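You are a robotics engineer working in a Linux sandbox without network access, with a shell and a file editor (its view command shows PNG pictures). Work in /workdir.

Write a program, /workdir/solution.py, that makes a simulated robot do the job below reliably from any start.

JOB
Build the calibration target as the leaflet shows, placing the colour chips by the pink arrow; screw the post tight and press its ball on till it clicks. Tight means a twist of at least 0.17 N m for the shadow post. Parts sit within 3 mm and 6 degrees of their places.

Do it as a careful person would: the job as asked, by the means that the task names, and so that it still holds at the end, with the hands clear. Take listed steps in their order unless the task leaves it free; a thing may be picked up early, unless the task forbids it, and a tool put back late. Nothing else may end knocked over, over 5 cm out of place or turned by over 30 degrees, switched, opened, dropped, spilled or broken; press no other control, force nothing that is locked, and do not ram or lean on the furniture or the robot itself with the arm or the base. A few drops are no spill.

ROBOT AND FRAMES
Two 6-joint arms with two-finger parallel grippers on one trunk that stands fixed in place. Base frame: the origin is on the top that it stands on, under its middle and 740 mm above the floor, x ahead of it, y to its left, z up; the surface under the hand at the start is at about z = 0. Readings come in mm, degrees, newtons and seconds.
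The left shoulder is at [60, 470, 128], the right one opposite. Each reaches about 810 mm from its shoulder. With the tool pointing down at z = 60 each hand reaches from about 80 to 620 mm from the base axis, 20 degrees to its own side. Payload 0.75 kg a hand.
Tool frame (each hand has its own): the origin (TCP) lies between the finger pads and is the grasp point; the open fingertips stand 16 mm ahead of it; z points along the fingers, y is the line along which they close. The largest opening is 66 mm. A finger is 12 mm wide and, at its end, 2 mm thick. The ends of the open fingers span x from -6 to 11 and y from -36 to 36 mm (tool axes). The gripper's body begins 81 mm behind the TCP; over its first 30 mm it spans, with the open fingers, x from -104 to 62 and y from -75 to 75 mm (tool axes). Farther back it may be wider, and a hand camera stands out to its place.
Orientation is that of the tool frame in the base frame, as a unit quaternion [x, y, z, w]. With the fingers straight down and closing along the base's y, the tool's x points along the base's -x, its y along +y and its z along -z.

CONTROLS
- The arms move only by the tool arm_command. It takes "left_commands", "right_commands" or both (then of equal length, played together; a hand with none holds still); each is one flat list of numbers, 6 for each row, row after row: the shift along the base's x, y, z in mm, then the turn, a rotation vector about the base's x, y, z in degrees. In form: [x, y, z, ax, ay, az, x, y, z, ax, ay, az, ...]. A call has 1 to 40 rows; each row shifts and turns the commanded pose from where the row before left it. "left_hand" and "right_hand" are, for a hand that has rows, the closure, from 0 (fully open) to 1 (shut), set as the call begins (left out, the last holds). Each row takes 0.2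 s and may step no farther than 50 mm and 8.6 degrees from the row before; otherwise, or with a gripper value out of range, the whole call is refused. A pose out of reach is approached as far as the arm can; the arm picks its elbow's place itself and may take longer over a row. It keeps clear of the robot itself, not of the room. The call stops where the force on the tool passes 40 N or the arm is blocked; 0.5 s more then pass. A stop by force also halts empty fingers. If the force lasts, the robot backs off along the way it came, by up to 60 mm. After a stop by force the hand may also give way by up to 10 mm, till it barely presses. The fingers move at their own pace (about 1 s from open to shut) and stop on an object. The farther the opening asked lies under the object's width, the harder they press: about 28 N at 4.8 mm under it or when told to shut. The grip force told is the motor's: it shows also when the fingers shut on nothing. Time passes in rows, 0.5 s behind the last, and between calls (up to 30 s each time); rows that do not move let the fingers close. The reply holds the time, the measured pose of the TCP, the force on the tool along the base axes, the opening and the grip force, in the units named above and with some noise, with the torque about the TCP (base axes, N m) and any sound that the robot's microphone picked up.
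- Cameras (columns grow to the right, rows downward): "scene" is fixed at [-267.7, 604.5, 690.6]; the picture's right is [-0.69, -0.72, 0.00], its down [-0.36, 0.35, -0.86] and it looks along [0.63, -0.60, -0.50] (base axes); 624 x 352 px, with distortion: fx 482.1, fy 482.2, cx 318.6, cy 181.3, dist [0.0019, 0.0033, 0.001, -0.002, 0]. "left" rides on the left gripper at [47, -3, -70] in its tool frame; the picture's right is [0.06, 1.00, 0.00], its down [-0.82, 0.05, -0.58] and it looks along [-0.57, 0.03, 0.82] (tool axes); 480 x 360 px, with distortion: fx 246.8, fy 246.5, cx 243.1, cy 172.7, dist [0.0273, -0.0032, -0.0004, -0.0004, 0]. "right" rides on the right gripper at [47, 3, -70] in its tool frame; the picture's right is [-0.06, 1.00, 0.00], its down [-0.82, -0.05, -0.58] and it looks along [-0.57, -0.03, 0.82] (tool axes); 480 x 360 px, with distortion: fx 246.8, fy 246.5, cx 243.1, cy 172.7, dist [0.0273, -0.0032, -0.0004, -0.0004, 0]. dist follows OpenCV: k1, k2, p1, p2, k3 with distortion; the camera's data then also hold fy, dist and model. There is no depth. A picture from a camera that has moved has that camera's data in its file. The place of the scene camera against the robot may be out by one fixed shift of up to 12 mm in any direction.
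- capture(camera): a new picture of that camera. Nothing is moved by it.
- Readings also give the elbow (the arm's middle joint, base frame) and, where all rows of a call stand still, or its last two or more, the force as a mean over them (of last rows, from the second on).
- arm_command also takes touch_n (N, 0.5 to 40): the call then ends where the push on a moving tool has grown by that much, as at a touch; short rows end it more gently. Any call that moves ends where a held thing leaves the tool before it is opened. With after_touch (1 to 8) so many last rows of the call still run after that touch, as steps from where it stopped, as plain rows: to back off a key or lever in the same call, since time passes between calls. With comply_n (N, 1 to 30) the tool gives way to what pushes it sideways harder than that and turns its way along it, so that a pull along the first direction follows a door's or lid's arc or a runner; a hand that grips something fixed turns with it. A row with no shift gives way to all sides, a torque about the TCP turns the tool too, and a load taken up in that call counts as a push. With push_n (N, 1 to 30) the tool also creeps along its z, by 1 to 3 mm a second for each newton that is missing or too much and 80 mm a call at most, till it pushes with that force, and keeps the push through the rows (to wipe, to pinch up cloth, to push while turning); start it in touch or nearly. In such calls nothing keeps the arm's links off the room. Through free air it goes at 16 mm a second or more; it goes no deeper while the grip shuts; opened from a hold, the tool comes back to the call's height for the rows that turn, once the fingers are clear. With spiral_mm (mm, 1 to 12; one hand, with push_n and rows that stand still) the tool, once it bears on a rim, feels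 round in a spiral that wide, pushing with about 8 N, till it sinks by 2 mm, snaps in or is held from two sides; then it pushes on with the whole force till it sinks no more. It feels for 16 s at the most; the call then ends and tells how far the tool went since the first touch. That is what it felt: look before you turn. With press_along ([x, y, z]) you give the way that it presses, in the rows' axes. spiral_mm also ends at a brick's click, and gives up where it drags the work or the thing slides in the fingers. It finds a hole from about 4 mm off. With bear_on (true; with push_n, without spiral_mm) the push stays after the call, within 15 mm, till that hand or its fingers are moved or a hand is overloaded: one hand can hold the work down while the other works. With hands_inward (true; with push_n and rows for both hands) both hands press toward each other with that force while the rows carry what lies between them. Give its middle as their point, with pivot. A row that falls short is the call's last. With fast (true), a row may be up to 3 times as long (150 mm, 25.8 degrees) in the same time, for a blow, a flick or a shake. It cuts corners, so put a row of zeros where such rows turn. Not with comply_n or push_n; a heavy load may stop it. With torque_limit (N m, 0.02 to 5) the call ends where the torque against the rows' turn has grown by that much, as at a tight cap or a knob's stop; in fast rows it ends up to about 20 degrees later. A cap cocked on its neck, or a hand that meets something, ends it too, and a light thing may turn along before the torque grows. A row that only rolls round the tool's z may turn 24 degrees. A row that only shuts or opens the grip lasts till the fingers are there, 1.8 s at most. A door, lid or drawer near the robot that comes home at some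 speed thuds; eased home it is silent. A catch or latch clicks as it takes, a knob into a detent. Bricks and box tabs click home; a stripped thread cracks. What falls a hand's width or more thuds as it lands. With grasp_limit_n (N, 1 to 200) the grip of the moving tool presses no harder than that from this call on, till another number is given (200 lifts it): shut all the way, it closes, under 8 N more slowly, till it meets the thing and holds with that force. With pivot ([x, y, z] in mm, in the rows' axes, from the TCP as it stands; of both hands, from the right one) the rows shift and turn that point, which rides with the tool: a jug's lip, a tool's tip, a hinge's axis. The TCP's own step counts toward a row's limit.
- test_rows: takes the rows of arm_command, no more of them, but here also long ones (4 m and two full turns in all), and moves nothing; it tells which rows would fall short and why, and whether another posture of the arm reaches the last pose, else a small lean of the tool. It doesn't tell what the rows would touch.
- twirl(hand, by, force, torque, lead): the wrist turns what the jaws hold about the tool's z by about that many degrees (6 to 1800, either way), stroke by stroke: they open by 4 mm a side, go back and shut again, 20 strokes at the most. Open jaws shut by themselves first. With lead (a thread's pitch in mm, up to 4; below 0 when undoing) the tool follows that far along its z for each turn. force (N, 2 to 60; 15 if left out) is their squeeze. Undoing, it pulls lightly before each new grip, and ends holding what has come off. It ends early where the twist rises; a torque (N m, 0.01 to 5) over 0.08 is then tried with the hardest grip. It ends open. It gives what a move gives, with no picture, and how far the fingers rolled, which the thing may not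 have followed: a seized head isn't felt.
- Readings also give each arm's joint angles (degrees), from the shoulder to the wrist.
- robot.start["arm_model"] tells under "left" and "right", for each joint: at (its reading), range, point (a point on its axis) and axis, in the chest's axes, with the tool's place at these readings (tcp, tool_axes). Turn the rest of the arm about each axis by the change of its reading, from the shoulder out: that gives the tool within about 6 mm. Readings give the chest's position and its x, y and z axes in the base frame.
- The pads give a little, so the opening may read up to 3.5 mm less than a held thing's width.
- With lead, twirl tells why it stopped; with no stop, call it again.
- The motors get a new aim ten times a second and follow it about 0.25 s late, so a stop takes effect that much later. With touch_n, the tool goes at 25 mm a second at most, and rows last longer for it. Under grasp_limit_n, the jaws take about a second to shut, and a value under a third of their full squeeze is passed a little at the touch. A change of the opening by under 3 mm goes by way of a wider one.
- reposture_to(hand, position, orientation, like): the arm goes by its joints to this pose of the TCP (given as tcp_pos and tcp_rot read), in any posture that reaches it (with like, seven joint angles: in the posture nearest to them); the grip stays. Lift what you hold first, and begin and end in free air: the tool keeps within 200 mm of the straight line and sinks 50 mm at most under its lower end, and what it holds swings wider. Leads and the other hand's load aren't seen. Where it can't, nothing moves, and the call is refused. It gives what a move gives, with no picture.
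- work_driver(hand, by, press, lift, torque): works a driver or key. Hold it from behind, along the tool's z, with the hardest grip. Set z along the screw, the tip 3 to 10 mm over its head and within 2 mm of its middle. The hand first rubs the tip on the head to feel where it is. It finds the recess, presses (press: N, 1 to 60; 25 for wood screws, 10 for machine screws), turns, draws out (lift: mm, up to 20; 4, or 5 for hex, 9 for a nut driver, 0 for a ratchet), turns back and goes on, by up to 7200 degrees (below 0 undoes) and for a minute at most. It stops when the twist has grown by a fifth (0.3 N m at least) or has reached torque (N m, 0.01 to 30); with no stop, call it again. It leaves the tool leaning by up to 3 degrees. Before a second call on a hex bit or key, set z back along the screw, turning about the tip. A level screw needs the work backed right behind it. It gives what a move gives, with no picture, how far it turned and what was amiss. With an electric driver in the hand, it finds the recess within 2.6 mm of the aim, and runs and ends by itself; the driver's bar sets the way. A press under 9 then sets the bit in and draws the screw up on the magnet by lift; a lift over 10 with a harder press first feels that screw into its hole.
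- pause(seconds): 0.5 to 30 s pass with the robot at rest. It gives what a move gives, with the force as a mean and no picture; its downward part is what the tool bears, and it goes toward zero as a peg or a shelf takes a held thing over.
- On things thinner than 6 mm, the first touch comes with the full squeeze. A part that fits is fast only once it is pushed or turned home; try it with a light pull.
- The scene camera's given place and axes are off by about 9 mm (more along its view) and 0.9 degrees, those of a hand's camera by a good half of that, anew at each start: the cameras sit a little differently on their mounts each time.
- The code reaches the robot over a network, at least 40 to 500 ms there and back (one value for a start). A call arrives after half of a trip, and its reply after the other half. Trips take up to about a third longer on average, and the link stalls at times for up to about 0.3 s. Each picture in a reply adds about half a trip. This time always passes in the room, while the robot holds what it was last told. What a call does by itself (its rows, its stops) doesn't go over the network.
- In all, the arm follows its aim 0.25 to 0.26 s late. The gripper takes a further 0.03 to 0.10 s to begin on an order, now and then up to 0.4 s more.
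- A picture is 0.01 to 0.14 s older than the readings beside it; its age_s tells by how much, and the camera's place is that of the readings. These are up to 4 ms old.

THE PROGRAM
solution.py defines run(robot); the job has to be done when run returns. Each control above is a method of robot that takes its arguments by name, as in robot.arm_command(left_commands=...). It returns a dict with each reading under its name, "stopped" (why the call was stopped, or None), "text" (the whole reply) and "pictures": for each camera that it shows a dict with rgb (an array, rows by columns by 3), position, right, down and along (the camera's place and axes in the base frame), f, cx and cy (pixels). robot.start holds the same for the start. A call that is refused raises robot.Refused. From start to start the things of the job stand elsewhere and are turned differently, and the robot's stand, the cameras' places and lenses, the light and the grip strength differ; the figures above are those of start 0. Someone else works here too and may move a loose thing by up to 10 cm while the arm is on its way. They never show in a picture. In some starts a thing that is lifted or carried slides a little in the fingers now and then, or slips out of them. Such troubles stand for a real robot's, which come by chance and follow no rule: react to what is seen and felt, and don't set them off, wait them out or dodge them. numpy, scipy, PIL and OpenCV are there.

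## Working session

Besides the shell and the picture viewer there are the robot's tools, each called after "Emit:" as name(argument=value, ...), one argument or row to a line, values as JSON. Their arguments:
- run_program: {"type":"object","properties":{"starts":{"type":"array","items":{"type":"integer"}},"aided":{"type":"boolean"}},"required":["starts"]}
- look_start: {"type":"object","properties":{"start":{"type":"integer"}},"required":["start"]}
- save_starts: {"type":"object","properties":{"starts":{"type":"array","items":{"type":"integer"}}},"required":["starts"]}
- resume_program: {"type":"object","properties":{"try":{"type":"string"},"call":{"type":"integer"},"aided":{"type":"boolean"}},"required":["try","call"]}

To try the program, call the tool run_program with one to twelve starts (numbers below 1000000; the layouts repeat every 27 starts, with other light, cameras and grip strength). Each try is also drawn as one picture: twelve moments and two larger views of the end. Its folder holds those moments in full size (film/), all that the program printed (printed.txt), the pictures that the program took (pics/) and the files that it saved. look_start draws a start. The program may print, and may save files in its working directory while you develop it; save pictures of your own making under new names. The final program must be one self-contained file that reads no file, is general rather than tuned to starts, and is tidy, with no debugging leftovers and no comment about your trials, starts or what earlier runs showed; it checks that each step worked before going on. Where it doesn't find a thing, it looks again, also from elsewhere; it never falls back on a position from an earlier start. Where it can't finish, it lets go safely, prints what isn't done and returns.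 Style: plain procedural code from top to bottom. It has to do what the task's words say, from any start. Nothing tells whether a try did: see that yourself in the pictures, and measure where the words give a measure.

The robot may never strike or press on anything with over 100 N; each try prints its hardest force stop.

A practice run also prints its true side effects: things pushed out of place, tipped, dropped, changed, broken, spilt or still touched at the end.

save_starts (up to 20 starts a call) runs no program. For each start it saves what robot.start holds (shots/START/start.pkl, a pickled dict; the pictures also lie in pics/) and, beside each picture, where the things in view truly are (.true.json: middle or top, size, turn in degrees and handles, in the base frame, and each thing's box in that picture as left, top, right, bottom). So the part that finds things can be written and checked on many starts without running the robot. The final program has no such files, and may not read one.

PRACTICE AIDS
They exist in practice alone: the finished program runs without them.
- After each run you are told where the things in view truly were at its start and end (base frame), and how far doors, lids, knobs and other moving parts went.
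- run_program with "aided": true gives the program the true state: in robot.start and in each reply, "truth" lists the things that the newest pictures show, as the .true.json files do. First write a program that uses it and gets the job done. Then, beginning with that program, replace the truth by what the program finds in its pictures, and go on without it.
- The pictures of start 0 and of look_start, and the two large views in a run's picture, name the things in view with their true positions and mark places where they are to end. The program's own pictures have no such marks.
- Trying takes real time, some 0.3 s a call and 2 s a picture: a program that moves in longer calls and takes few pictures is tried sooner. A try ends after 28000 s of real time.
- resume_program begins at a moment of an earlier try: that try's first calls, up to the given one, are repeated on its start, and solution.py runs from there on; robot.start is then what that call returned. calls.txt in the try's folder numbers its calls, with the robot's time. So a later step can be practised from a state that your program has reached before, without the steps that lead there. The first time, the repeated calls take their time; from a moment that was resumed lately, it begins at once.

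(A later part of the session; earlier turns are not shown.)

```bash
cd /workdir; cat src/40_parts.py src/50_search.py
```

```text
# ---------------------------------------------------------------- the parts and their shapes
#
# A part's frame has its origin at the part's middle and its z up as the part is fitted.

RINGS = {"black ring": (13.9, 4.3), "grey ring": (21.4, 14.35), "white ring": (29.0, 21.8)}
CHIP_POCKETS = {"yellow chip": 4, "orange chip": 0, "red chip": 2, "purple chip": 5, "blue chip": 3, "green chip": 1}
HUES = {"red chip": 2, "orange chip": 22, "yellow chip": 47, "green chip": 124, "blue chip": 223,
        "purple chip": 272, "ball": 44}
ORDER = [*RINGS, *CHIP_POCKETS, "post", "ball"]
CHIP_SECTIONS = [(10.0, -8.5), (11.0, -6.5), (11.0, 6.5), (10.0, 8.5)]
POST_SECTIONS = [(12.0, -31.5, -17.5), (5.5, -17.5, 24.5), (3.0, 24.5, 31.5)]
BALL_RADIUS = 11.0
HALF_HEIGHT = {"ring": 6.5, "chip": 8.5, "post": 31.5, "ball": 9.0}


def kind_of(name):
    return name.split()[-1]


def width_of(name):
    return 2 * (RINGS[name][0] if name in RINGS else POST_SECTIONS[0][0] if name == "post" else 11.0)


def rim_edges(radius, z, count, eye=None):
    """Points of a circle about z; given the eye, only of the half that faces it."""
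    out = circle(count)
    rows = edge_rows(out * radius + UP * z, np.cross(UP, out), out, 0)
    return rows if eye is None else rows[(unit(eye - rows[:, :3]) * out).sum(1) > 0.25]


def flank_edges(radius, bottom, top, count, eye, sign=0):
    bearing, spread = np.arctan2(eye[1], eye[0]), np.arccos(min(radius / norm(eye[:2]), 1))
    rows = []
    for angle in (bearing - spread, bearing + spread):
        out = np.array([np.cos(angle), np.sin(angle), 0])
        rows.append(edge_rows(out * radius + np.outer(np.linspace(bottom, top, count + 2)[1:-1], UP), UP, out, sign))
    return np.vstack(rows)


def ring_outline(eye, outer, inner):
    near = np.copysign(HALF_HEIGHT["ring"], eye[2])
    rows = [rim_edges(outer, near, 32), rim_edges(inner, near, 12 if inner < 10 else 24), rim_edges(outer, -near, 16, eye)]
    if norm(eye[:2]) > 0.5 * abs(eye[2]):
        rows.append(flank_edges(outer, -near, near, 2, eye))
    return np.vstack(rows)


def post_outline(eye):
    (knob, foot, shoulder), (shaft, _, neck), (peg, _, top) = POST_SECTIONS
    rows = np.vstack([rim_edges(knob, shoulder, 24), rim_edges(knob, foot, 20), rim_edges(shaft, neck, 10),
                      rim_edges(peg, neck, 8, eye), rim_edges(peg - 0.8, top, 6),
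                      flank_edges(shaft, shoulder + 2, neck, 12, eye, 1), flank_edges(peg, neck + 2, top - 1, 2, eye)])
    toward = unit(eye - rows[:, None, :3]) * np.array([1.5, 4, 8, 13, 20, 30, 42, 56])[:, None]
    return rows[part_distance("post", np.eye(4), rows[:, None, :3] + toward).min(1) > -0.2]


def ball_outline(eye):
    toward = unit(eye)
    across = unit(np.cross(toward, np.eye(3)[np.abs(toward).argmin()]))
    out = circle(28) @ np.array([across, np.cross(toward, across), toward])
    lean = BALL_RADIUS / norm(eye)
    return edge_rows(BALL_RADIUS * (out * np.sqrt(1 - lean ** 2) + toward * lean), np.cross(toward, out), out, 0)


def chip_edges():
    """Points along a chip's edges, with the edge's direction and the normals of its two faces."""
    normals = [-UP] + [unit(np.array([z1 - z0, 0, half0 - half1]))
                       for (half0, z0), (half1, z1) in zip(CHIP_SECTIONS[:-1], CHIP_SECTIONS[1:])] + [UP]
    rows = [[half, y, z, 0, 1, 0, *below, *above] for (half, z), below, above in zip(CHIP_SECTIONS, normals, normals[1:])
            for y in np.linspace(-7.5, 7.5, 6)]
    rows += [[11, 11, z, 0, 0, 1, 1, 0, 0, 0, 1, 0] for z in np.linspace(-4.5, 4.5, 4)]
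    return np.vstack([np.reshape(rows, (-1, 4, 3)) @ turn([0, 0, 90 * side]).T for side in range(4)])


CHIP_EDGES = chip_edges()


def chip_outline(eye):
    facing = np.einsum("ij,ikj->ik", eye - CHIP_EDGES[:, 0], CHIP_EDGES[:, 2:]) > 0
    edges = CHIP_EDGES[facing.any(1)]
    return edge_rows(edges[:, 0], edges[:, 1], edges[:, 2] + edges[:, 3], 0)


def outline_of(name):
    if name in RINGS:
        return lambda eye: ring_outline(eye, *RINGS[name])
    return {"chip": chip_outline, "post": post_outline, "ball": ball_outline}[kind_of(name)]


def hull_of(name):
    """Points that span a part."""
    if name in RINGS:
        sections = [(RINGS[name][0], z) for z in (-6.5, 6.5)]
    elif name == "post":
        sections = [(radius, z) for radius, bottom, top in POST_SECTIONS for z in (bottom, top)]
    elif name == "ball":
        sections = [(np.sqrt(BALL_RADIUS ** 2 - z ** 2), z) for z in (-9, -5, 0, 4, 8, 10.8)]
    else:
        return np.vstack([grid((-half, half), (-half, half), [z]).reshape(-1, 3) for half, z in CHIP_SECTIONS])
    return np.vstack([circle(16) * radius + UP * z for radius, z in sections])


# ---------------------------------------------------------------- what stands on the table

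def find_board(w, views):
    """The blue-grey board as a pose and half sizes, with its x away from the robot."""
    points = table_grid(2.0, BOARD_TOP)
    blueness = mosaic(views, [np.log((view["colour"] + 5) / w["white"]) @ [-1, 0, 1] for view in views], points)
    mask = cv2.morphologyEx(np.uint8(cv2.GaussianBlur(blueness, (0, 0), 1) > 0.055), cv2.MORPH_OPEN, np.ones((17, 17)))
    contours = cv2.findContours(mask, cv2.RETR_EXTERNAL, cv2.CHAIN_APPROX_SIMPLE)[0]
    if not contours:
        raise Mishap("the kit's board was not found")
    cells = max(contours, key=cv2.contourArea)[:, 0]
    middle, _, angle = cv2.minAreaRect(np.float32(points[cells[:, 1], cells[:, 0], :2]))
    rough = yawed((angle + 45) % 90 - 45, [*middle, BOARD_TOP])
    rows = []
    for side, (out, length) in enumerate([BOARD_HALF, BOARD_HALF[::-1]] * 2):
        axes = turn([0, 0, 90 * side])
        rows.append(edge_rows(grid([out], np.linspace(-length, length, 22)[1:-1], [0]).reshape(-1, 3) @ axes.T,
                              axes[:, 1], axes[:, 0], 0))
    w["board"] = fit_outline(views, rough, lambda eye: np.vstack(rows), [10, 10, 0.1, 0.01, 0.01, 2], (9, 6, 4, 3))[0]


def box_distance(local, half):
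    beyond = np.abs(local) - half
    return norm(np.maximum(beyond, 0), axis=-1) + np.minimum(beyond.max(-1), 0)


def cylinder_distance(local, radius, bottom, top):
    flat = np.stack([norm(local[..., :2], axis=-1), local[..., 2] - (bottom + top) / 2], -1)
    return box_distance(flat, [radius, (top - bottom) / 2])


def beyond_plate(local):
    return (local @ (circle(6) @ turn([0, 0, 30])).T).max(-1) - PLATE_APOTHEM


def surface(w, points):
    """The height of the table, the board or the plate with its frames and rings at some points."""
    on_board = box_distance(apply(inv(w["board"]), points)[..., :2], BOARD_HALF) < 0
    local = apply(inv(w["plate"]), points)
    in_frame = np.min([box_distance(apply(inv(pocket(index)), local)[..., :2], 15) for index in range(6)], axis=0) < 0
    on_rings = norm(local[..., :2], axis=-1) < max([RINGS[name][0] for name in w["placed"] if name in RINGS], default=0)
    on_plate = points[..., 2] - local[..., 2] + FRAME_HEIGHT * in_frame + 2 * HALF_HEIGHT["ring"] * on_rings
    return np.where(beyond_plate(local) < 0, on_plate, on_board * BOARD_TOP)


def room_distance(w, points):
    """Distance to the leaflet behind the board, the basket beside it and the robot's own stands."""
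    local = apply(inv(w["board"]), points) - [0, 0, -BOARD_TOP]
    leaflet = (BOARD_HALF[0] + 18 - local[..., 0]) * 0.89 + local[..., 2] * 0.45
    basket = box_distance(local - [135, BOARD_HALF[1] + 240, 0], [150, 220, 76])
    laundry = box_distance(local - [135, BOARD_HALF[1] + 240, 0], [120, 190, 135])
    from_shoulder = points - w["arm"]["points"][0] * [1, 1, 0]
    return np.min([leaflet, basket, laundry, cylinder_distance(from_shoulder, 95, -20, 15),
                   cylinder_distance(from_shoulder, 60, 0, 170), cylinder_distance(points, 50, 0, 600)], axis=0)


def part_distance(name, place, points):
    local = apply(inv(place), points)
    if name == "ball":
        return norm(local, axis=-1) - BALL_RADIUS
    if name == "post":
        return np.min([cylinder_distance(local, *section) for section in POST_SECTIONS], axis=0)
    return cylinder_distance(local, RINGS[name][0], -6.5, 6.5) if name in RINGS else box_distance(local, [11, 11, 8.5])


def clearance(w, points):
    """Distance from points to the nearest thing that is not in the hand."""
    local = apply(inv(w["plate"]), points)
    beyond = beyond_plate(local)
    frames = np.maximum(np.maximum(beyond + 3, 44 - norm(local[..., :2], axis=-1)), local[..., 2] - FRAME_HEIGHT)
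    on_board = apply(inv(w["board"]), points)
    distances = [points[..., 2], box_distance(on_board + 20 * UP, [*BOARD_HALF, 20]),
                 cylinder_distance(on_board - BOARD_PIN, 3.5, 0, 6), np.maximum(beyond, local[..., 2]), frames,
                 cylinder_distance(local, 4, 0, STUD_HEIGHT), room_distance(w, points) - 3]
    distances += [part_distance(name, place, points) - 1 for name, place in w["parts"].items()]
    return np.min(distances, axis=0)


# ---------------------------------------------------------------- finding the parts

GLIMPSED = 0.35
SEEN = 0.45


def colour_mask(w, view, name):
    hue, saturation, value = cv2.split(cv2.cvtColor(np.float32(view["colour"] / w["white"]), cv2.COLOR_RGB2HSV))
    width = 9 if HUES[name] < 60 else 20
    return (np.abs((hue - HUES[name] + 180) % 360 - 180) < width) & (saturation > (0.45 if width < 10 else 0.3)) & (value > 0.08)


def orientations(name, tilts):
    """A spread of the ways a part can be turned, with its axis at each of the tilts."""
    if name == "ball":
        return [np.eye(3)]
    spins = range(0, 90, 15) if kind_of(name) == "chip" else [0]
    return [turn(tilt * about) @ turn([0, 0, spin]) for tilt in tilts
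            for about in circle(int(min(tilt / 2.4, 20)) or 1) for spin in spins]


def resting_height(name, axes):
    return -(hull_of(name) @ axes[2]).min()


def peaks(score, points, count, apart=22):
    found = []
    for _ in range(count):
        best = np.unravel_index(score.argmax(), score.shape)
        found.append((score[best], points[best]))
        score = np.where(norm(points - points[best], axis=-1) < apart, -1, score)
    return found


def likely_spots(w, views, name, near=None, within=1e9):
    """The places where a part most likely is, by its colour or else by its outline."""
    points = table_grid(2.0 if name in HUES else 3.0, BOARD_TOP)
    points[..., 2] = surface(w, points) + 8
    allowed = room_distance(w, points) > 3
    if near is not None:
        allowed &= norm(points[..., :2] - near[:2], axis=-1) < within
    for other, place in w["parts"].items():
        if other != name and name not in HUES and not (other in RINGS and other in w["placed"]):
            allowed &= norm(points[..., :2] - place[:2, 3], axis=-1) > width_of(other) / 2
    for spot in w["false_spots"]:
        allowed &= norm(points[..., :2] - spot[:2], axis=-1) > 12
    if name in HUES:
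        share = mosaic(views, [colour_mask(w, view, name) for view in views], points)
        score = cv2.GaussianBlur(share, (0, 0), 3.5) - cv2.GaussianBlur(share, (0, 0), 14)
        return [spot for value, spot in peaks(score * allowed, points, 3) if value > 0.12]
    score = np.zeros(allowed.shape)
    for i, j in np.mgrid[:len(points):16, :points.shape[1]:16].reshape(2, -1).T:
        tile = np.s_[i:i + 16, j:j + 16]
        spots = points[tile].reshape(-1, 3)
        shown = best_views(views, spots.mean(0), 2) if allowed[tile].any() else []
        uneven = np.ptp(surface(w, spots.mean(0) + 45 * circle(8))) > 5
        tilts = [0] + ([30] if uneven and name in RINGS else []) + ([83] if name == "post" and near is not None else [])
        for axes in orientations(name, tilts) if shown else []:
            raised_spots = spots + UP * (resting_height(name, axes) - 8)
            if name in RINGS and axes[2, 2] < 0.99:
                raised_spots[:, 2] = spots[:, 2].min() + 6
            match = match_outline(shown, outline_of(name), axes, raised_spots) - 0.03 * (axes[2, 2] < 0.99)
            score[tile] = np.maximum(score[tile], match.reshape(score[tile].shape))
    return [spot for value, spot in peaks(score * allowed, points, 5, 16) if value > 0.15]


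def pose_at(w, views, name, spot, known=None):
    """The pose that fits a part best near a spot or a known pose, and how well it fits."""
    views = best_views(views, spot)
    if not views:
        return None, 0.0
    outline, starts = outline_of(name), []
    steps = np.arange(-7.5, 8, 2.5)
    floors = np.unique(np.round(surface(w, spot + np.vstack([12 * circle(6), [0, 0, 0]])) / 5) * 5)
    tilts = {"ring": (0, 14, 27, 40), "chip": (0, 17, 33, 57, 73, 90), "post": (0, 20, 70, 83), "ball": (0,)}[kind_of(name)]
    for axes in orientations(name, tilts):
        heights = floors + resting_height(name, axes)
        if name == "ball":
            heights = np.r_[heights, heights + 2]
        points = grid(spot[0] + steps, spot[1] + steps, heights).reshape(-1, 3)
        match = match_outline(views, outline, axes, points)
        starts.append((match.max(), pose(axes, points[match.argmax()])))
    starts.sort(key=lambda start: -start[0])
    lying = {"chip": 90, "post": 83}.get(kind_of(name), 0)
    resting = [next(place for _, place in starts if abs(tilt_of(place) - tilt) < 1) for tilt in sorted({0, lying})]
    best = (None, 0.0)
    for index, start in enumerate(resting + [place for _, place in starts[:3]] + [known] * (known is not None)):
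        loose = index >= len(resting)
        spread = [4, 4, 2, 10, 10, 10] if loose else [4, 4, 1.5, 0.3, 0.3, 10]
        place, share, count = fit_outline(views, start, outline, spread, (4, 3, 2, 2))
        share = share * count / (count + 4) - 0.06 * loose
        if share > best[1]:
            best = (place, share)
    return best


def is_gold(w, views, place):
    """Tells the gold ball from the yellow chip by its deeper colour."""
    values = []
    for view in best_views(views, place[:3, 3]):
        colour = sample(view["colour"], project(view, place[:3, 3] + grid(*[(-5, 0, 5)] * 3).reshape(-1, 3))) / w["white"]
        values += list(1 - colour.min(1) / (colour.max(1) + 1e-6))
    return np.median(values) > 0.74


def turned_to_hole(views, place):
    """The ball's pose by its dark hole; where no view shows the hole, it is underneath."""
    axes = turn(np.vstack([tilt * circle(int(72 * np.sin(np.radians(tilt))) or 1) for tilt in range(40, 181, 5)]))
    points = place[:3, 3] + (np.vstack([1.3 * circle(4), 5 * circle(8)]) - 9.5 * UP) @ axes.transpose(0, 2, 1)
    total, weight = 0.0, 0.1
    for view in views:
        pixels = project(view, points)
        light = np.log(sample(view["colour"][..., 0], pixels) + 10)
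        facing = -axes[:, :, 2] @ unit(view["camera"][:3, 3] - place[:3, 3])
        trust = np.maximum(facing - 0.25, 0) * is_free(view["free"], pixels).all(1)
        total, weight = total + trust * (np.sort(light[:, 4:])[:, :4].mean(1) - light[:, :4].mean(1)), weight + trust
    darkness = total / weight
    note("hole", darkness=darkness.max(), tilt=tilt_of(axes[darkness.argmax()]), hole=-axes[darkness.argmax()][:, 2])
    return pose(axes[darkness.argmax()] if darkness.max() > 0.15 else None, place[:3, 3])


def find_part(w, views, name, near=None, within=1e9):
    """A part's pose as these views show it, or None, and how well it fits."""
    best = (None, 0.0)
    for spot in likely_spots(w, views, name, near, within):
        place, share = pose_at(w, views, name, spot)
        if place is not None and name in ("ball", "yellow chip") and is_gold(w, views, place) != (name == "ball"):
            share -= 0.15
        if share > best[1]:
            best = (place, share)
    return best


def take_stock(w, views):
    """Finds every part that is still loose, the ones that are easiest to tell first."""
    for name in sorted(set(ORDER) - set(w["placed"]), key=lambda name: (name not in HUES, name == "black ring", -width_of(name))):
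        w["parts"].pop(name, None)
        place, share = find_part(w, views, name)
        if share > GLIMPSED:
            w["parts"][name] = place
```

```bash
cd /workdir; cat src/60_grasp.py src/70_handle.py
```

```text
# ---------------------------------------------------------------- choosing where the hand goes

FINGERTIP = 16.0
APPROACH = 45.0
GRIP_REACH = {"ring": 3.5, "chip": 2.0, "post": 3.0, "ball": 5.0}
FITTING_PITCH = {"ring": 16, "chip": 16, "post": 5, "ball": 9}
RIGHTING_TILT = {"ring": 24, "chip": 32, "post": 16, "ball": 16}
FLIP = pose(turn([180, 0, 0]))


def hand_points(gap):
    """Points that span the hand in the tool frame: fingers, body, bracket, camera and wrist."""
    blade = [((min(-6, -1.1 - 0.36 * back), 9 + 0.2 * back, 4), (0, 2.5 + 0.43 * back, 2 + (back > 10)),
              (FINGERTIP - back, 0, 1)) for back in (0, 4, 9, 15, 22, 30, 39, 48, 58, 69)]
    root = [((-22, 25, 4), (5, 40, 4), (-65, -50, 2))]
    body = [((-35, 35, 4), (-78, 78, 11), (-110, -81, 2)), ((-104, 62, 11), (-30, 30, 5), (-110, -81, 2)),
            ((-130, 60, 6), (-35, 35, 3), (-150, -125, 2)), ((30, 68, 3), (-24, 24, 4), (-85, -58, 2)),
            ((-45, 45, 3), (-45, 45, 3), (-260, -180, 3))]
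    finger, rest = (np.vstack([grid(*[np.linspace(*span) for span in block]).reshape(-1, 3) for block in blocks])
                    for blocks in (blade + root, body))
    return np.vstack(on_both_fingers(finger, gap) + [rest])


def carried(tools, points):
    return points @ tools[:, :3, :3].transpose(0, 2, 1) + tools[:, None, :3, 3]


def backed_off(tool, distance):
    return tool @ shift(0, 0, -distance)


def opening(name, spare):
    return min(width_of(name) + spare, MAX_GAP)


def rate_poses(w, tools, gap, ways=(), least=1.0):
    """A cost for each tool pose with its ways out; infinite where it is out of reach or too tight."""
    tools, cost, points = np.array(tools), np.zeros(len(tools)), hand_points(gap)
    margin = np.clip((FINGERTIP - points[:, 2]) / 8, 0, 6)
    for way in (np.zeros(3), *ways):
        usable = np.isfinite(cost)
        if not usable.any():
            break
        moved = tools.copy()
        moved[:, :3, 3] += way
        joints, room = reach(w, moved[usable])
        spare = clearance(w, carried(moved[usable], points)) - margin
        rating = np.maximum(15 - room, 0) / 15 + np.abs(joints[:, 5]) / 500 + (np.maximum(7 - spare, 0) ** 2).sum(1) / 400
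        cost[usable] += np.where((room > 2) & (spare.min(1) > least), rating, np.inf)
    return cost


def rate_grasps(w, tools, gap, least=1.0):
    back = -np.array(tools)[:, :3, 2]
    return rate_poses(w, tools, gap, [back * 20, back * APPROACH, UP * 30], least)


def grip_pose(name, pitch):
    """The tool's pose in a part's frame, closing along its y."""
    axes = hand_down(0, pitch)
    middle = UP * np.mean(POST_SECTIONS[0][1:]) if name == "post" else np.zeros(3)
    depth = GRIP_REACH[kind_of(name)] + (2.0 if kind_of(name) == "chip" and abs(pitch) > FITTING_PITCH["chip"] else 0.0)
    return pose(axes, middle - axes[:, 2] * (FINGERTIP - depth))


def spins_of(name):
    return [yawed(angle) for angle in range(0, 360, 90 if kind_of(name) == "chip" else 15)]


def symmetries_of(name):
    return spins_of(name) + [FLIP @ spin for spin in spins_of(name) if kind_of(name) in ("chip", "ring")]


def turned_like(name, place, model):
    """The same pose, written with the axes that are nearest to a model's."""
    if name == "ball":
        return pose(model[:3, :3], place[:3, 3])
    place = max((place @ symmetry for symmetry in symmetries_of(name)), key=lambda option: np.trace(inv(model)[:3, :3] @ option[:3, :3]))
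    return place if kind_of(name) == "chip" else place @ yawed(to_six(inv(place) @ model)[5])


def choose_grasp(w, name):
    """Gives (symmetry, pitch, gap) of the best grasp; one that allows fitting the part at once comes first."""
    best = (np.inf, None)
    for size in np.arange(0, 181, 7.5):
        penalty = size / 10 + 4 * (size > FITTING_PITCH[kind_of(name)])
        if penalty >= best[0]:
            break
        options = [(symmetry, pitch, w["parts"][name] @ symmetry @ grip_pose(name, pitch))
                   for symmetry in symmetries_of(name) for pitch in {size, -size}]
        options = [option for option in options if tilt_of(option[2]) > 130 and abs(option[2][2, 1]) < 0.45]
        for spare, narrowness in ((16, 0), (8, 3)) if options else ():
            tools = [option[2] for option in options]
            cost = rate_grasps(w, tools, opening(name, spare)) + penalty + narrowness + 4 * np.abs(np.array(tools)[:, 2, 1])
            if cost.min() < best[0]:
                best = (cost.min(), (*options[cost.argmin()][:2], opening(name, spare)))
    if best[1] is None:
        raise Mishap(f"there is no way to grasp the {name}")
    return best[1]


def free_spots(w):
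    """Open places on the board, within easy reach."""
    points = apply(w["board"], grid(np.arange(-105, 106, 15), np.arange(-235, 236, 15), [0]))
    room = [beyond_plate(apply(inv(w["plate"]), points)), room_distance(w, points + 60 * UP) - 40]
    room.append(norm(points - apply(w["board"], BOARD_PIN), axis=-1) + 10)
    room += [norm(points[..., :2] - place[:2, 3], axis=-1) - width_of(name) / 2 for name, place in w["parts"].items()]
    radius = norm(points[..., :2] - w["arm"]["points"][0, :2], axis=-1)
    distance = norm(points[..., :2] - true_tool(w)[:2, 3], axis=-1)
    score = 200 + np.minimum(np.min(room, axis=0), 80) - 0.2 * np.maximum(np.abs(radius - 370) - 60, 0) - 0.04 * distance
    return [spot for _, spot in peaks(score, points, 3, 60)]


def choose_rest(w):
    """Where and how to lay the held part down so that it ends as nearly upright as can be."""
    name = w["held"]
    lean = -np.sign(inv(w["grip"])[0, 2])
    righting = RIGHTING_TILT[kind_of(name)]
    tilts = [*range(0, righting + 1, 8), *{"post": [83], "ball": [88, 104, 120]}.get(name, [90])]
    spots, best = free_spots(w), (np.inf, None)
    for tilt in tilts:
        penalty = tilt / 12 + 8 * (tilt > righting)
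        if penalty >= best[0]:
            break
        rests = [pose(axes, spot + UP * resting_height(name, axes)) for spot in spots
                 for axes in (turn([0, 0, yaw]) @ turn([0, -lean * tilt, 0]) for yaw in range(0, 360, 30))]
        tools = [rest @ inv(w["grip"]) for rest in rests]
        cost = rate_grasps(w, tools, opening(name, 12), -1) + penalty + np.repeat([0, 0.5, 1], 12)
        if cost.min() < best[0]:
            best = (cost.min(), rests[cost.argmin()])
    if best[1] is None:
        raise Mishap(f"there is no place to lay the {name} down")
    return best[1]


def travel(w, target, gap=None):
    """Goes to a true pose along the lowest route that is clear; a load is carried slowly."""
    name = w["held"]
    points = hand_points(w["gap"] if gap is None else max(gap, w["gap"]))
    if name:
        points = np.vstack([points, apply(w["grip"], hull_of(name))])
    needed = min(12 if name else 25, clearance(w, carried(np.array([true_tool(w), target]), points)).min() - 3)
    options = []
    for height in range(85 if name else 125, 246, 20):
        path = route(w, target, height, 42 if name is None else 14 if name == "ball" else 26)
        options.append((min(clearance(w, carried(true_tool(w, path), points)).min(), needed), path))
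        if options[-1][0] >= needed:
            break
    room, path = max(options, key=lambda option: option[0])
    if room < min(needed, 2):
        raise Mishap("the hand's way is not clear")
    follow(w, path, gap)
    check_hold(w)
    if norm(true_tool(w)[:3, 3] - target[:3, 3]) > 30:
        raise Mishap("the hand did not get to where it was sent")


# ---------------------------------------------------------------- picking up and laying down

def look_at(w, point, distance, unlike=None):
    """A view of a point from a free pose, if possible along another line than a given one."""
    heading = np.degrees(np.arctan2(-true_tool(w)[0, 1], true_tool(w)[1, 1]))
    angles = grid(np.arange(-180, 180, 30), (-18, 0, 15, 30, 42)).reshape(-1, 2)
    tools = np.array([aimed_at(w, point, distance, heading + yaw, pitch) for yaw, pitch in angles])
    lines = unit(point - (tools @ w["mount"])[:, :3, 3])
    cost = rate_poses(w, tools, MAX_GAP, least=12) + np.abs(angles[:, 0]) / 150 + np.abs(lines[:, 2] + 0.85) * 6
    for line in [] if unlike is None else unlike:
        cost += np.maximum(55 - np.degrees(np.arccos(np.clip(lines @ line, -1, 1))), 0) / 12
    if not np.isfinite(cost.min()):
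        raise Mishap("there is no place to look from")
    travel(w, tools[cost.argmin()], None if w["held"] else MAX_GAP)
    return dict(look(w), line=lines[cost.argmin()])


def look_around(w, point, distance, count):
    views = []
    for _ in range(count):
        views.append(look_at(w, point, distance, [view["line"] for view in views]))
    return views


def locate(w, name):
    """Makes sure where a part lies, searching ever wider for it; gives the close views of it."""
    for _ in range(6):
        if name not in w["parts"]:
            take_stock(w, survey(w))
        if name not in w["parts"]:
            w["false_spots"] = []
            continue
        known = w["parts"][name]
        views = look_around(w, known[:3, 3], 175 + 35 * (name == "post"), 3 if name == "ball" else 1)
        place, share = pose_at(w, views, name, known[:3, 3], known)
        note("locate", name=name, share=share, place=place, known=known)
        if share > SEEN:
            w["parts"][name] = turned_to_hole(views, place) if name == "ball" else place
            return views
        del w["parts"][name]
        views += look_around(w, known[:3, 3] * [1, 1, 0], 290, 2)
        place, share = find_part(w, views, name, known[:3, 3], 150)
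        note("look_for", name=name, share=share, place=place, known=known)
        if share > SEEN and norm(place[:3, 3] - known[:3, 3]) > 2:
            w["parts"][name] = place
        else:
            w["false_spots"].append(known[:3, 3])
    raise Mishap(f"the {name} was not found")


def check_hold(w):
    """Notices a part that has left the fingers, and guesses that it lies below them."""
    name = w["held"]
    if name and (w["gap"] < width_of(name) - 7 or "left the tool" in str(w["reply"]["stopped"])):
        place = true_tool(w) @ w["grip"]
        if clearance(w, apply(place, hull_of(name))).min() > 3:
            place = shift(*place[:2, 3], surface(w, place[:3, 3]) + HALF_HEIGHT[kind_of(name)])
        w["held"], w["parts"][name] = None, place
        raise Mishap(f"the {name} slipped out of the fingers")


def pick_up(w, name, views):
    for _ in range(3):
        planned = w["parts"][name]
        symmetry, pitch, gap = choose_grasp(w, name)
        hold = symmetry @ grip_pose(name, pitch)
        travel(w, backed_off(planned @ hold, APPROACH), gap)
        views.append(look(w))
        place, share = pose_at(w, views, name, planned[:3, 3], planned)
        here = share > 0 and fit_outline(views[-1:], place, outline_of(name), [0.5] * 6, (2,))[1]
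        note("pregrasp", name=name, share=share, here=here, place=place, planned=planned, pitch=pitch, gap=gap)
        if share < SEEN or here < SEEN:
            raise Mishap(f"the {name} has been moved")
        w["parts"][name] = place = turned_like(name, place, planned)
        change = difference(place, planned)
        if norm(change[:3]) < 5 and norm(change[3:]) < 10 and np.isfinite(rate_grasps(w, [place @ hold], gap, 0)[0]):
            break
    else:
        raise Mishap(f"the {name} does not show clearly")
    tool = place @ hold
    arrive(w, backed_off(tool, 15), tool[:3, 2], [0, 0, 12], 0.9)
    glide(w, true_tool(w) @ shift(0, 0, (inv(true_tool(w)) @ tool)[2, 3]), 4, trust=0)
    miss = (inv(tool) @ true_tool(w))[:3, 3]
    note("descended", name=name, miss=miss)
    if miss[2] < -3.5 or norm(miss[:2]) > 3.5:
        glide(w, backed_off(tool, APPROACH), trust=0)
        raise Mishap(f"the fingers met something on their way to the {name}")
    set_gap(w, 0)
    note("closed", name=name, gap=w["gap"])
    if not -4.5 < w["gap"] - width_of(name) < 1.5:
        let_go(w, gap)
        raise Mishap(f"the fingers did not close on the {name}")
    w["held"], w["grip"], w["false_spots"] = name, inv(true_tool(w)) @ w["parts"].pop(name) @ symmetry, []
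    w["grip"][1, 3] = 0
    glide(w, shift(0, 0, 30) @ true_tool(w), 10)
    check_hold(w)


def measure_grip(w, view):
    """Sees how the held part sits between the fingers, as it may have slid there."""
    name, views = w["held"], [dict(view, camera=w["mount"])]
    outline = outline_of(name)
    starts = []
    for pitch in [0] if name == "ball" else range(-40, 41, 10):
        axes = turn([0, pitch, 0]) @ w["grip"][:3, :3]
        pivot = [0, 0, FINGERTIP - 4]
        points = pivot + turn([0, pitch, 0]) @ (w["grip"][:3, 3] - pivot) + grid(np.arange(-8, 8.1), [0], np.arange(-3, 9.1, 1.5)).reshape(-1, 3)
        match = match_outline(views, outline, axes, points)
        starts.append((match.max(), pose(axes, points[match.argmax()])))
    grip, share, _ = fit_outline(views, w["grip"], outline, [1.5, 1, 0.7, 1.5, 2, 1.5], (5, 3, 2, 2))
    slid, better, _ = fit_outline(views, max(starts, key=lambda start: start[0])[1], outline, [2, 1, 2, 2, 6, 2], (4, 3, 2, 2))
    note("grip", name=name, before=w["grip"], grip=grip, share=share, slid=slid, better=better, joints=view["joints"], gap=view["gap"])
    w["grip"] = slid if better > share + 0.05 else grip
    return max(share, better) > SEEN


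def let_go(w, gap):
    set_gap(w, gap)
    w["held"] = None
    glide(w, backed_off(true_tool(w), APPROACH), 10)


def lay_down(w):
    """Sets the held part on the board, from where it can be taken again with a better grip."""
    name = w["held"]
    measure_grip(w, look(w))
    rest = choose_rest(w)
    travel(w, shift(0, 0, 25) @ rest @ inv(w["grip"]))
    measure_grip(w, look(w))
    arrive(w, shift(0, 0, 4) @ rest @ inv(w["grip"]), -UP, [0, 0, 12], 3)
    glide(w, shift(0, 0, rest[2, 3] - (true_tool(w) @ w["grip"])[2, 3] - 0.7) @ true_tool(w), 1.5, trust=0)
    check_hold(w)
    w["parts"][name] = true_tool(w) @ w["grip"]
    note("rest", name=name, rest=rest, at=w["parts"][name])
    let_go(w, opening(name, 12))
```

```bash
cd /workdir; cat src/80_fit.py src/85_run.py dev/common.py dev/rec.py
```

```text
# ---------------------------------------------------------------- fitting the parts
#
# Heights are those of a part above its place.

RIMS = {"black ring": (STUD_HEIGHT, 13.0), "grey ring": (13.0,), "white ring": (13.0,), "post": (11.0,), "ball": (7.0,),
        **{name: (FRAME_HEIGHT,) for name in CHIP_POCKETS}}
ASIDES = np.vstack([np.zeros((2, 2)), 0.8 * circle(5)[[0, 2, 4, 1, 3], :2], 1.5 * circle(5)[[0, 2, 4, 1, 3], 1::-1]])
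THREAD_START = 6.0
WRIST_SWING = 150.0


def target_of(w, name):
    """Where a part belongs."""
    if name in CHIP_POCKETS:
        return w["plate"] @ pocket(CHIP_POCKETS[name]) @ shift(0, 0, HALF_HEIGHT["chip"])
    return w["plate"] @ shift(0, 0, {"post": 44.5, "ball": 78.0}.get(name, HALF_HEIGHT["ring"]))


def set_plate(w, plate):
    w["plate"] = plate
    w["parts"].update({name: target_of(w, name) for name in w["placed"]})


def past_parts(w, view, but=None):
    """The view without what the fitted parts and the held one hide."""
    bodies = [apply(w["parts"][name], hull_of(name)) for name in w["placed"] if name != but]
    return without(view, bodies + ([apply(view["tool"] @ w["grip"], hull_of(w["held"]))] if w["held"] else []))


def follow_plate(w, view):
    """Brings the plate's pose up to date from a view; says whether it is still about there."""
    views = [past_parts(w, view)]
    plate, share, count = fit_outline(views, w["plate"], plate_outline, [2, 2, 1, 0.3, 0.3, 1], (5, 3, 2, 2))
    if share < 0.65:
        plate, share, count = fit_outline(views, w["plate"], plate_outline, [8, 8, 1, 0.3, 0.3, 6], (14, 10, 7, 5, 3, 2, 2))
    note("plate", before=w["plate"], plate=plate, share=share, count=count)
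    if share < 0.55 or count < 15:
        return False
    set_plate(w, plate)
    return True


def seek_plate(w):
    """Finds the plate again from farther off."""
    before = w["plate"]
    views = look_around(w, before[:3, 3], 290, 3)
    for place in [before] + [place for view in views for place in plate_candidates(view)]:
        place = turn_to_arrow(views, fit_outline(views, place, plate_outline, [8, 8, 8, 4, 4, 5], (6, 4, 3, 2))[0])
        if place is not None:
            set_plate(w, place)
            if sum(follow_plate(w, view) for view in views) >= 2:
                return
    set_plate(w, before)


def measure_plate(w, view):
    if not follow_plate(w, view):
        back_away(w)
        seek_plate(w)
        raise Mishap("the plate was not where it had been")


def choose_spin(w):
    """The best way round to bring the held part to its place, or None if its grip won't do."""
    name = w["held"]
    tools = np.array([target_of(w, name) @ spin @ inv(w["grip"]) for spin in spins_of(name)])
    wrist = reach(w, tools)[0][:, 5]
    cost = rate_grasps(w, tools, opening(name, 8), -1.5)
    cost += np.abs(wrist + WRIST_SWING) / 30 if name == "post" else np.abs(wrist - w["joints"][5]) / 400
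    upright = angle_between(w["grip"][:3, 2], -UP) < FITTING_PITCH[kind_of(name)] + 5
    return spins_of(name)[cost.argmin()] if upright and np.isfinite(cost.min()) else None


def tool_over(w, spin, height, aside=(0, 0)):
    """The tool pose that holds the part that high over its place."""
    return target_of(w, w["held"]) @ shift(*aside, height) @ spin @ inv(w["grip"])


def held_height(w):
    return (inv(target_of(w, w["held"])) @ true_tool(w) @ w["grip"])[2, 3]


def sink_to(w, height, step=1.5):
    """Moves the held part along the plate's axis; the soft arm presses it by what it is held back."""
    glide(w, shift(*(w["plate"][:3, 2] * (height - held_height(w)))) @ true_tool(w), step, trust=0)
    note("sunk", name=w["held"], to=height, at=apply(inv(target_of(w, w["held"])) @ true_tool(w) @ w["grip"], -UP * HALF_HEIGHT[kind_of(w["held"])]) + UP * HALF_HEIGHT[kind_of(w["held"])], force=w["reply"]["right_force"])
    check_hold(w)


def take_aim(w):
    """Measures the held part and the plate in one picture."""
    view = look(w)
    if not measure_grip(w, view):
        back_away(w)
        lay_down(w)
        raise Mishap("the held part did not show clearly between the fingers")
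    measure_plate(w, view)


def line_up(w, spin, height, aside):
    """Brings the foot of the held part over the middle of its place."""
    foot = -UP * HALF_HEIGHT[kind_of(w["held"])]
    for _ in range(3):
        arrive(w, tool_over(w, spin, height, aside), -w["plate"][:3, 2], apply(w["grip"], foot), 0.55)
        check_hold(w)
        take_aim(w)
        miss = apply(inv(target_of(w, w["held"])) @ true_tool(w) @ w["grip"], foot)[:2] - aside
        note("line_up", name=w["held"], miss=miss, height=held_height(w))
        if norm(miss) < 0.8:
            break


def slide_home(w):
    """Lowers a ring or a chip past each rim on its way; says whether it got to the bottom."""
    for rim in RIMS[w["held"]]:
        sink_to(w, rim - 3.3, 2)
        if held_height(w) > rim - 1.7:
            return False
    sink_to(w, -1.3, 2)
    return held_height(w) < 2


def start_thread(w):
    """Sets the post on the stud and gives it its first turn; says whether it went on."""
    wrist = w["joints"][5]
    sink_to(w, 8)
    sink_to(w, 4)
    roll_to(w, WRIST_SWING, torque_limit=0.15)
    check_hold(w)
    note("thread", height=held_height(w))
    if held_height(w) < THREAD_START:
        return True
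    sink_to(w, 18, 4)
    roll_to(w, wrist)
    return False


def press_on(w):
    """Presses the ball down the peg, harder and harder; says whether it snapped on."""
    w["heard"] = ""
    sink_to(w, 3.7, 1)
    if held_height(w) > 5.3:
        return False
    for depth in (3, 4, 6, 8, 10):
        sink_to(w, held_height(w) - depth, 1)
        if "snap" in w["heard"] or "click" in w["heard"]:
            sink_to(w, held_height(w) - 2, 1)
            return True
    return False


def insert(w, spin):
    """Brings the held part home; where it lands on a rim, it is lifted and tried again a little aside."""
    name = w["held"]
    seat = {"post": start_thread, "ball": press_on}.get(name, slide_home)
    for aside in ASIDES:
        line_up(w, spin, RIMS[name][0] + 2, aside)
        if seat(w):
            return True
        sink_to(w, RIMS[name][0] + 4, 4)
    return False


def is_in_place(w, name, views, highest=2.5):
    """Looks whether a part sits at its place, level and turned right."""
    target = target_of(w, name)
    fits = [fit_outline(views, target @ shift(0, 0, height), outline_of(name), [1, 1, 1, 2, 2, 2], (4, 3, 2, 2))
            for height in np.arange(0, highest, 2.5)]
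    place, share, _ = max(fits, key=lambda fit: fit[1])
    error = to_six(inv(target) @ turned_like(name, place, target))
    note("verify", name=name, share=share, error=error)
    return share > SEEN and norm(error[:2]) < 2.5 and -2.5 < error[2] < highest and norm(error[3:]) < 5


def confirm(w, name, highest=2.5):
    """Checks a part that was let go at its place, if need be from other sides as well."""
    for index in range(3):
        view = look_at(w, target_of(w, name)[:3, 3], 175, [view["line"]] if index > 1 else None) if index else look(w)
        measure_plate(w, view)
        if is_in_place(w, name, [view], highest):
            return
    w["placed"].remove(name)
    raise Mishap(f"the {name} does not sit right")


def bring(w, name):
    """One attempt at bringing a part to its place; it may only lay it down for a better grip."""
    if w["held"] is None:
        views = locate(w, name)
        if name != "ball" and is_in_place(w, name, views, THREAD_START if name == "post" else 2.5):
            w["placed"].append(name)
            return
        pick_up(w, name, views)
    spin = choose_spin(w)
    if spin is not None:
        travel(w, tool_over(w, spin, RIMS[name][0] + 15 if name in ("post", "ball") else 38))
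        take_aim(w)
        spin = choose_spin(w)
    if spin is None or not insert(w, spin):
        lay_down(w)
        return
    w["placed"].append(name)
    w["parts"][name] = target_of(w, name)
    let_go(w, opening(name, 8))


# ---------------------------------------------------------------- screwing the post tight

TIGHT = 0.17
KNOB_GAP = 40.0


def round_knob(w, wrist, above=0.0):
    """Joint angles with the fingers beside the fitted post's knob, just clear of the rings."""
    tool = w["plate"] @ pose(hand_down(0), UP * (2 * HALF_HEIGHT["ring"] + 4.5 + FINGERTIP + above))
    return np.r_[reach(w, tool[None])[0][0, :5], wrist]


def off_knob(w):
    return (inv(true_tool(w, round_knob(w, w["joints"][5]))) @ true_tool(w))[:3, 3]


def grip_knob(w, wrist):
    """Lets go of the knob, turns the wrist to an angle and grips the knob again, well centred."""
    set_gap(w, KNOB_GAP)
    roll_to(w, wrist)
    measure_plate(w, look(w))
    for _ in range(6):
        if norm(off_knob(w)) < 1.3:
            break
        follow(w, [round_knob(w, wrist)], trust=0.5)
    note("knob", off=off_knob(w))
    if norm(off_knob(w)) > 3:
        raise Mishap("the fingers did not get round the post's knob")
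    set_gap(w, 0)
    if abs(w["gap"] - width_of("post")) > 3.5:
        raise Mishap("the fingers did not close on the post's knob")


def creep(w):
    """Turns the wrist on by one degree and reads the twist against it, its own friction included."""
    aims = np.array([w["aim"], w["aim"] + np.eye(6)[5]])
    w["aim"] = aims[1]
    return -true_tool(w)[:3, 2] @ send(w, rows_between(forward(w["arm"], aims)))["right_ft_torque"]


def wring(w):
    """Turns the post on slowly until it is well tight or the fingers slip; gives the twist reached."""
    set_gap(w, KNOB_GAP)
    roll_to(w, -30)
    roll_to(w, -20)
    friction = np.mean([creep(w) for _ in range(10)])
    grip_knob(w, 0)
    twists, reached = [], 0.0
    while len(twists) < 45 and reached < 1.55 * TIGHT and norm(off_knob(w)[:2]) < 3:
        twists.append(creep(w) - friction)
        reached = max(reached, sum(twists[-4:]) / 4)
    note("wring", friction=friction, twists=np.array(twists), reached=reached, off=off_knob(w))
    return reached


def tighten_post(w):
    """Screws the post down stroke by stroke, then twists it tight."""
    travel(w, true_tool(w, round_knob(w, np.clip(w["joints"][5], -WRIST_SWING, WRIST_SWING), 60)), KNOB_GAP)
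    glide(w, true_tool(w, round_knob(w, w["joints"][5], 8)))
    twists = []
    for _ in range(12):
        grip_knob(w, -WRIST_SWING)
        if roll_to(w, WRIST_SWING, torque_limit=0.12)["stopped"]:
            twists.append(wring(w))
            if max(twists) > TIGHT * (1.25 if len(twists) < 3 else 1.05):
                break
    else:
        raise Mishap("the post does not get tight")
    let_go(w, KNOB_GAP)
    w["tight"] = True


# ---------------------------------------------------------------- the job

def prepare(w):
    """Looks the table over, calibrates the hand's camera and finds the board and the parts."""
    park_left_arm(w)
    set_aim(w)
    views = survey(w)
    w["finger_mount"] = w["mount"] = mount_from_fingers(w, views)
    if not find_plate(w, [locate_view(w, view) for view in views]):
        raise Mishap("the plate was not found")
    views = [locate_view(w, view) for view in views + calibrate(w)]
    find_board(w, views)
    take_stock(w, views)
    note("stock", parts=w["parts"], plate=w["plate"], board=w["board"])
    return True


def fit_part(w, name):
    """One attempt at a step of the leaflet; says whether the step is done."""
    if name not in w["placed"]:
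        bring(w, name)
        if name not in w["placed"]:
            return False
    if name == "post" and not w["tight"]:
        confirm(w, name, THREAD_START)
        tighten_post(w)
    confirm(w, name)
    return True


def inspect(w):
    """Looks the finished target over, and takes any part that has left its place off the list."""
    views = look_around(w, target_of(w, "post")[:3, 3], 220, 3)
    measure_plate(w, views[-1])
    for name in [*CHIP_POCKETS, "white ring", "post", "ball"]:
        if name in w["placed"] and not any(is_in_place(w, name, [view]) for view in views):
            confirm(w, name)
    return True


def persist(w, step, *arguments, attempts=12):
    """Tries a step until it is done; says whether it is."""
    for _ in range(attempts):
        try:
            if step(w, *arguments):
                return True
        except (Mishap, w["robot"].Refused) as mishap:
            print(f"Trying again: {mishap}")
            note("mishap", text=str(mishap))
            back_away(w)
    return False


def put_down_anywhere(w):
    """Lowers the held part straight onto what is below it and lets go."""
    hull = apply(true_tool(w) @ w["grip"], hull_of(w["held"]))
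    glide(w, shift(0, 0, (surface(w, hull) - hull[:, 2]).max()) @ true_tool(w), 5, trust=0, touch_n=15)
    let_go(w, opening(w["held"], 12))


def run(robot):
    w = new_world(robot)
    done = persist(w, prepare, attempts=3)
    for _ in range(2):
        for name in ORDER:
            if done and name not in w["placed"]:
                done = persist(w, fit_part, name)
                note("checkpoint", name=name, w=w)
        if done:
            persist(w, inspect, attempts=3)
        if len(w["placed"]) == len(ORDER):
            break
    for way in (lay_down, put_down_anywhere):
        if w["held"]:
            persist(w, way, attempts=1)
    back_away(w, 200)
    undone = [f"the {name} is not fitted" for name in ORDER if name not in w["placed"]]
    undone += [] if w["tight"] else ["the post is not tight"]
    print("Not done: " + ", ".join(undone) if undone else "The calibration target is built.")

def save_world(w,label,quiet=False,**extra):
    d={k:v for k,v in w.items() if k not in('robot','reply')}; d.update(extra); d['call']=len(_LOG)-1
    _pk.dump(d,open(f'w_{label}.pkl','wb'))
    if not quiet: print('saved',label,'call',d['call'])
def load_world(robot,path):
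    w=_pk.load(open('/workdir/runs/'+path,'rb')); w['robot']=robot
    for k,v in (('false_spots',[]),('heard',''),('tight',False)): w.setdefault(k,v)
    take_reading(w,robot.start)
    if 'sag' not in w: w['aim']=w['joints']; w['sag']=np.zeros(6); set_aim(w)
    return w


# ---- development recorder
import pickle as _pk, time as _tm, traceback as _tb
np.set_printoptions(precision=2,suppress=True,linewidth=200,legacy='1.25')
def _slim(out):
    out=dict(out)
    if out.get('pictures'): out['pictures']={c:{k:v for k,v in p.items() if k!='rgb'} for c,p in out['pictures'].items()}
    return out
_LOG=[]; _NOTES=[]
def note(kind,**kw):
    if kind=='checkpoint': return save_world(kw['w'],kw['name'].split()[0],quiet=True)
    if kind=='stock': save_world(_W[0],'ready',quiet=True)
    if kind=='mishap': print('   at',len(_LOG)-1)
    _NOTES.append((len(_LOG)-1,kind,_pk.loads(_pk.dumps(kw))))
_W=[None]; _new_world=new_world
def new_world(robot):
    _W[0]=_new_world(robot); return _W[0]
class _Rec:
    def __init__(s,r):
        s._r=r; s.start=r.start; s.Refused=r.Refused; s.log=_LOG; _LOG.append(('start',{},_slim(r.start)))
    def __getattr__(s,n):
        f=getattr(s._r,n)
        def g(**kw):
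            out=f(**kw); s.log.append((n,kw,_slim(out)))
            if out.get('stopped'): print('   [stopped]',len(s.log)-1,n,out['stopped'][:150])
            for line in out.get('text','').split('\n'):
                if 'sound' in line or 'heard' in line or 'out of reach' in line: print('   [text]',len(s.log)-1,line[:200])
            return out
        return g
_run=run
def run(robot):
    r=_Rec(robot); t=_tm.process_time()
    try: _run(r)
    except Exception: print(_tb.format_exc()[-1500:])
    finally:
        _pk.dump((_LOG,_NOTES),open('log.pkl','wb'))
        print('cpu',round(_tm.process_time()-t,1),'calls',len(r.log)-1)
```

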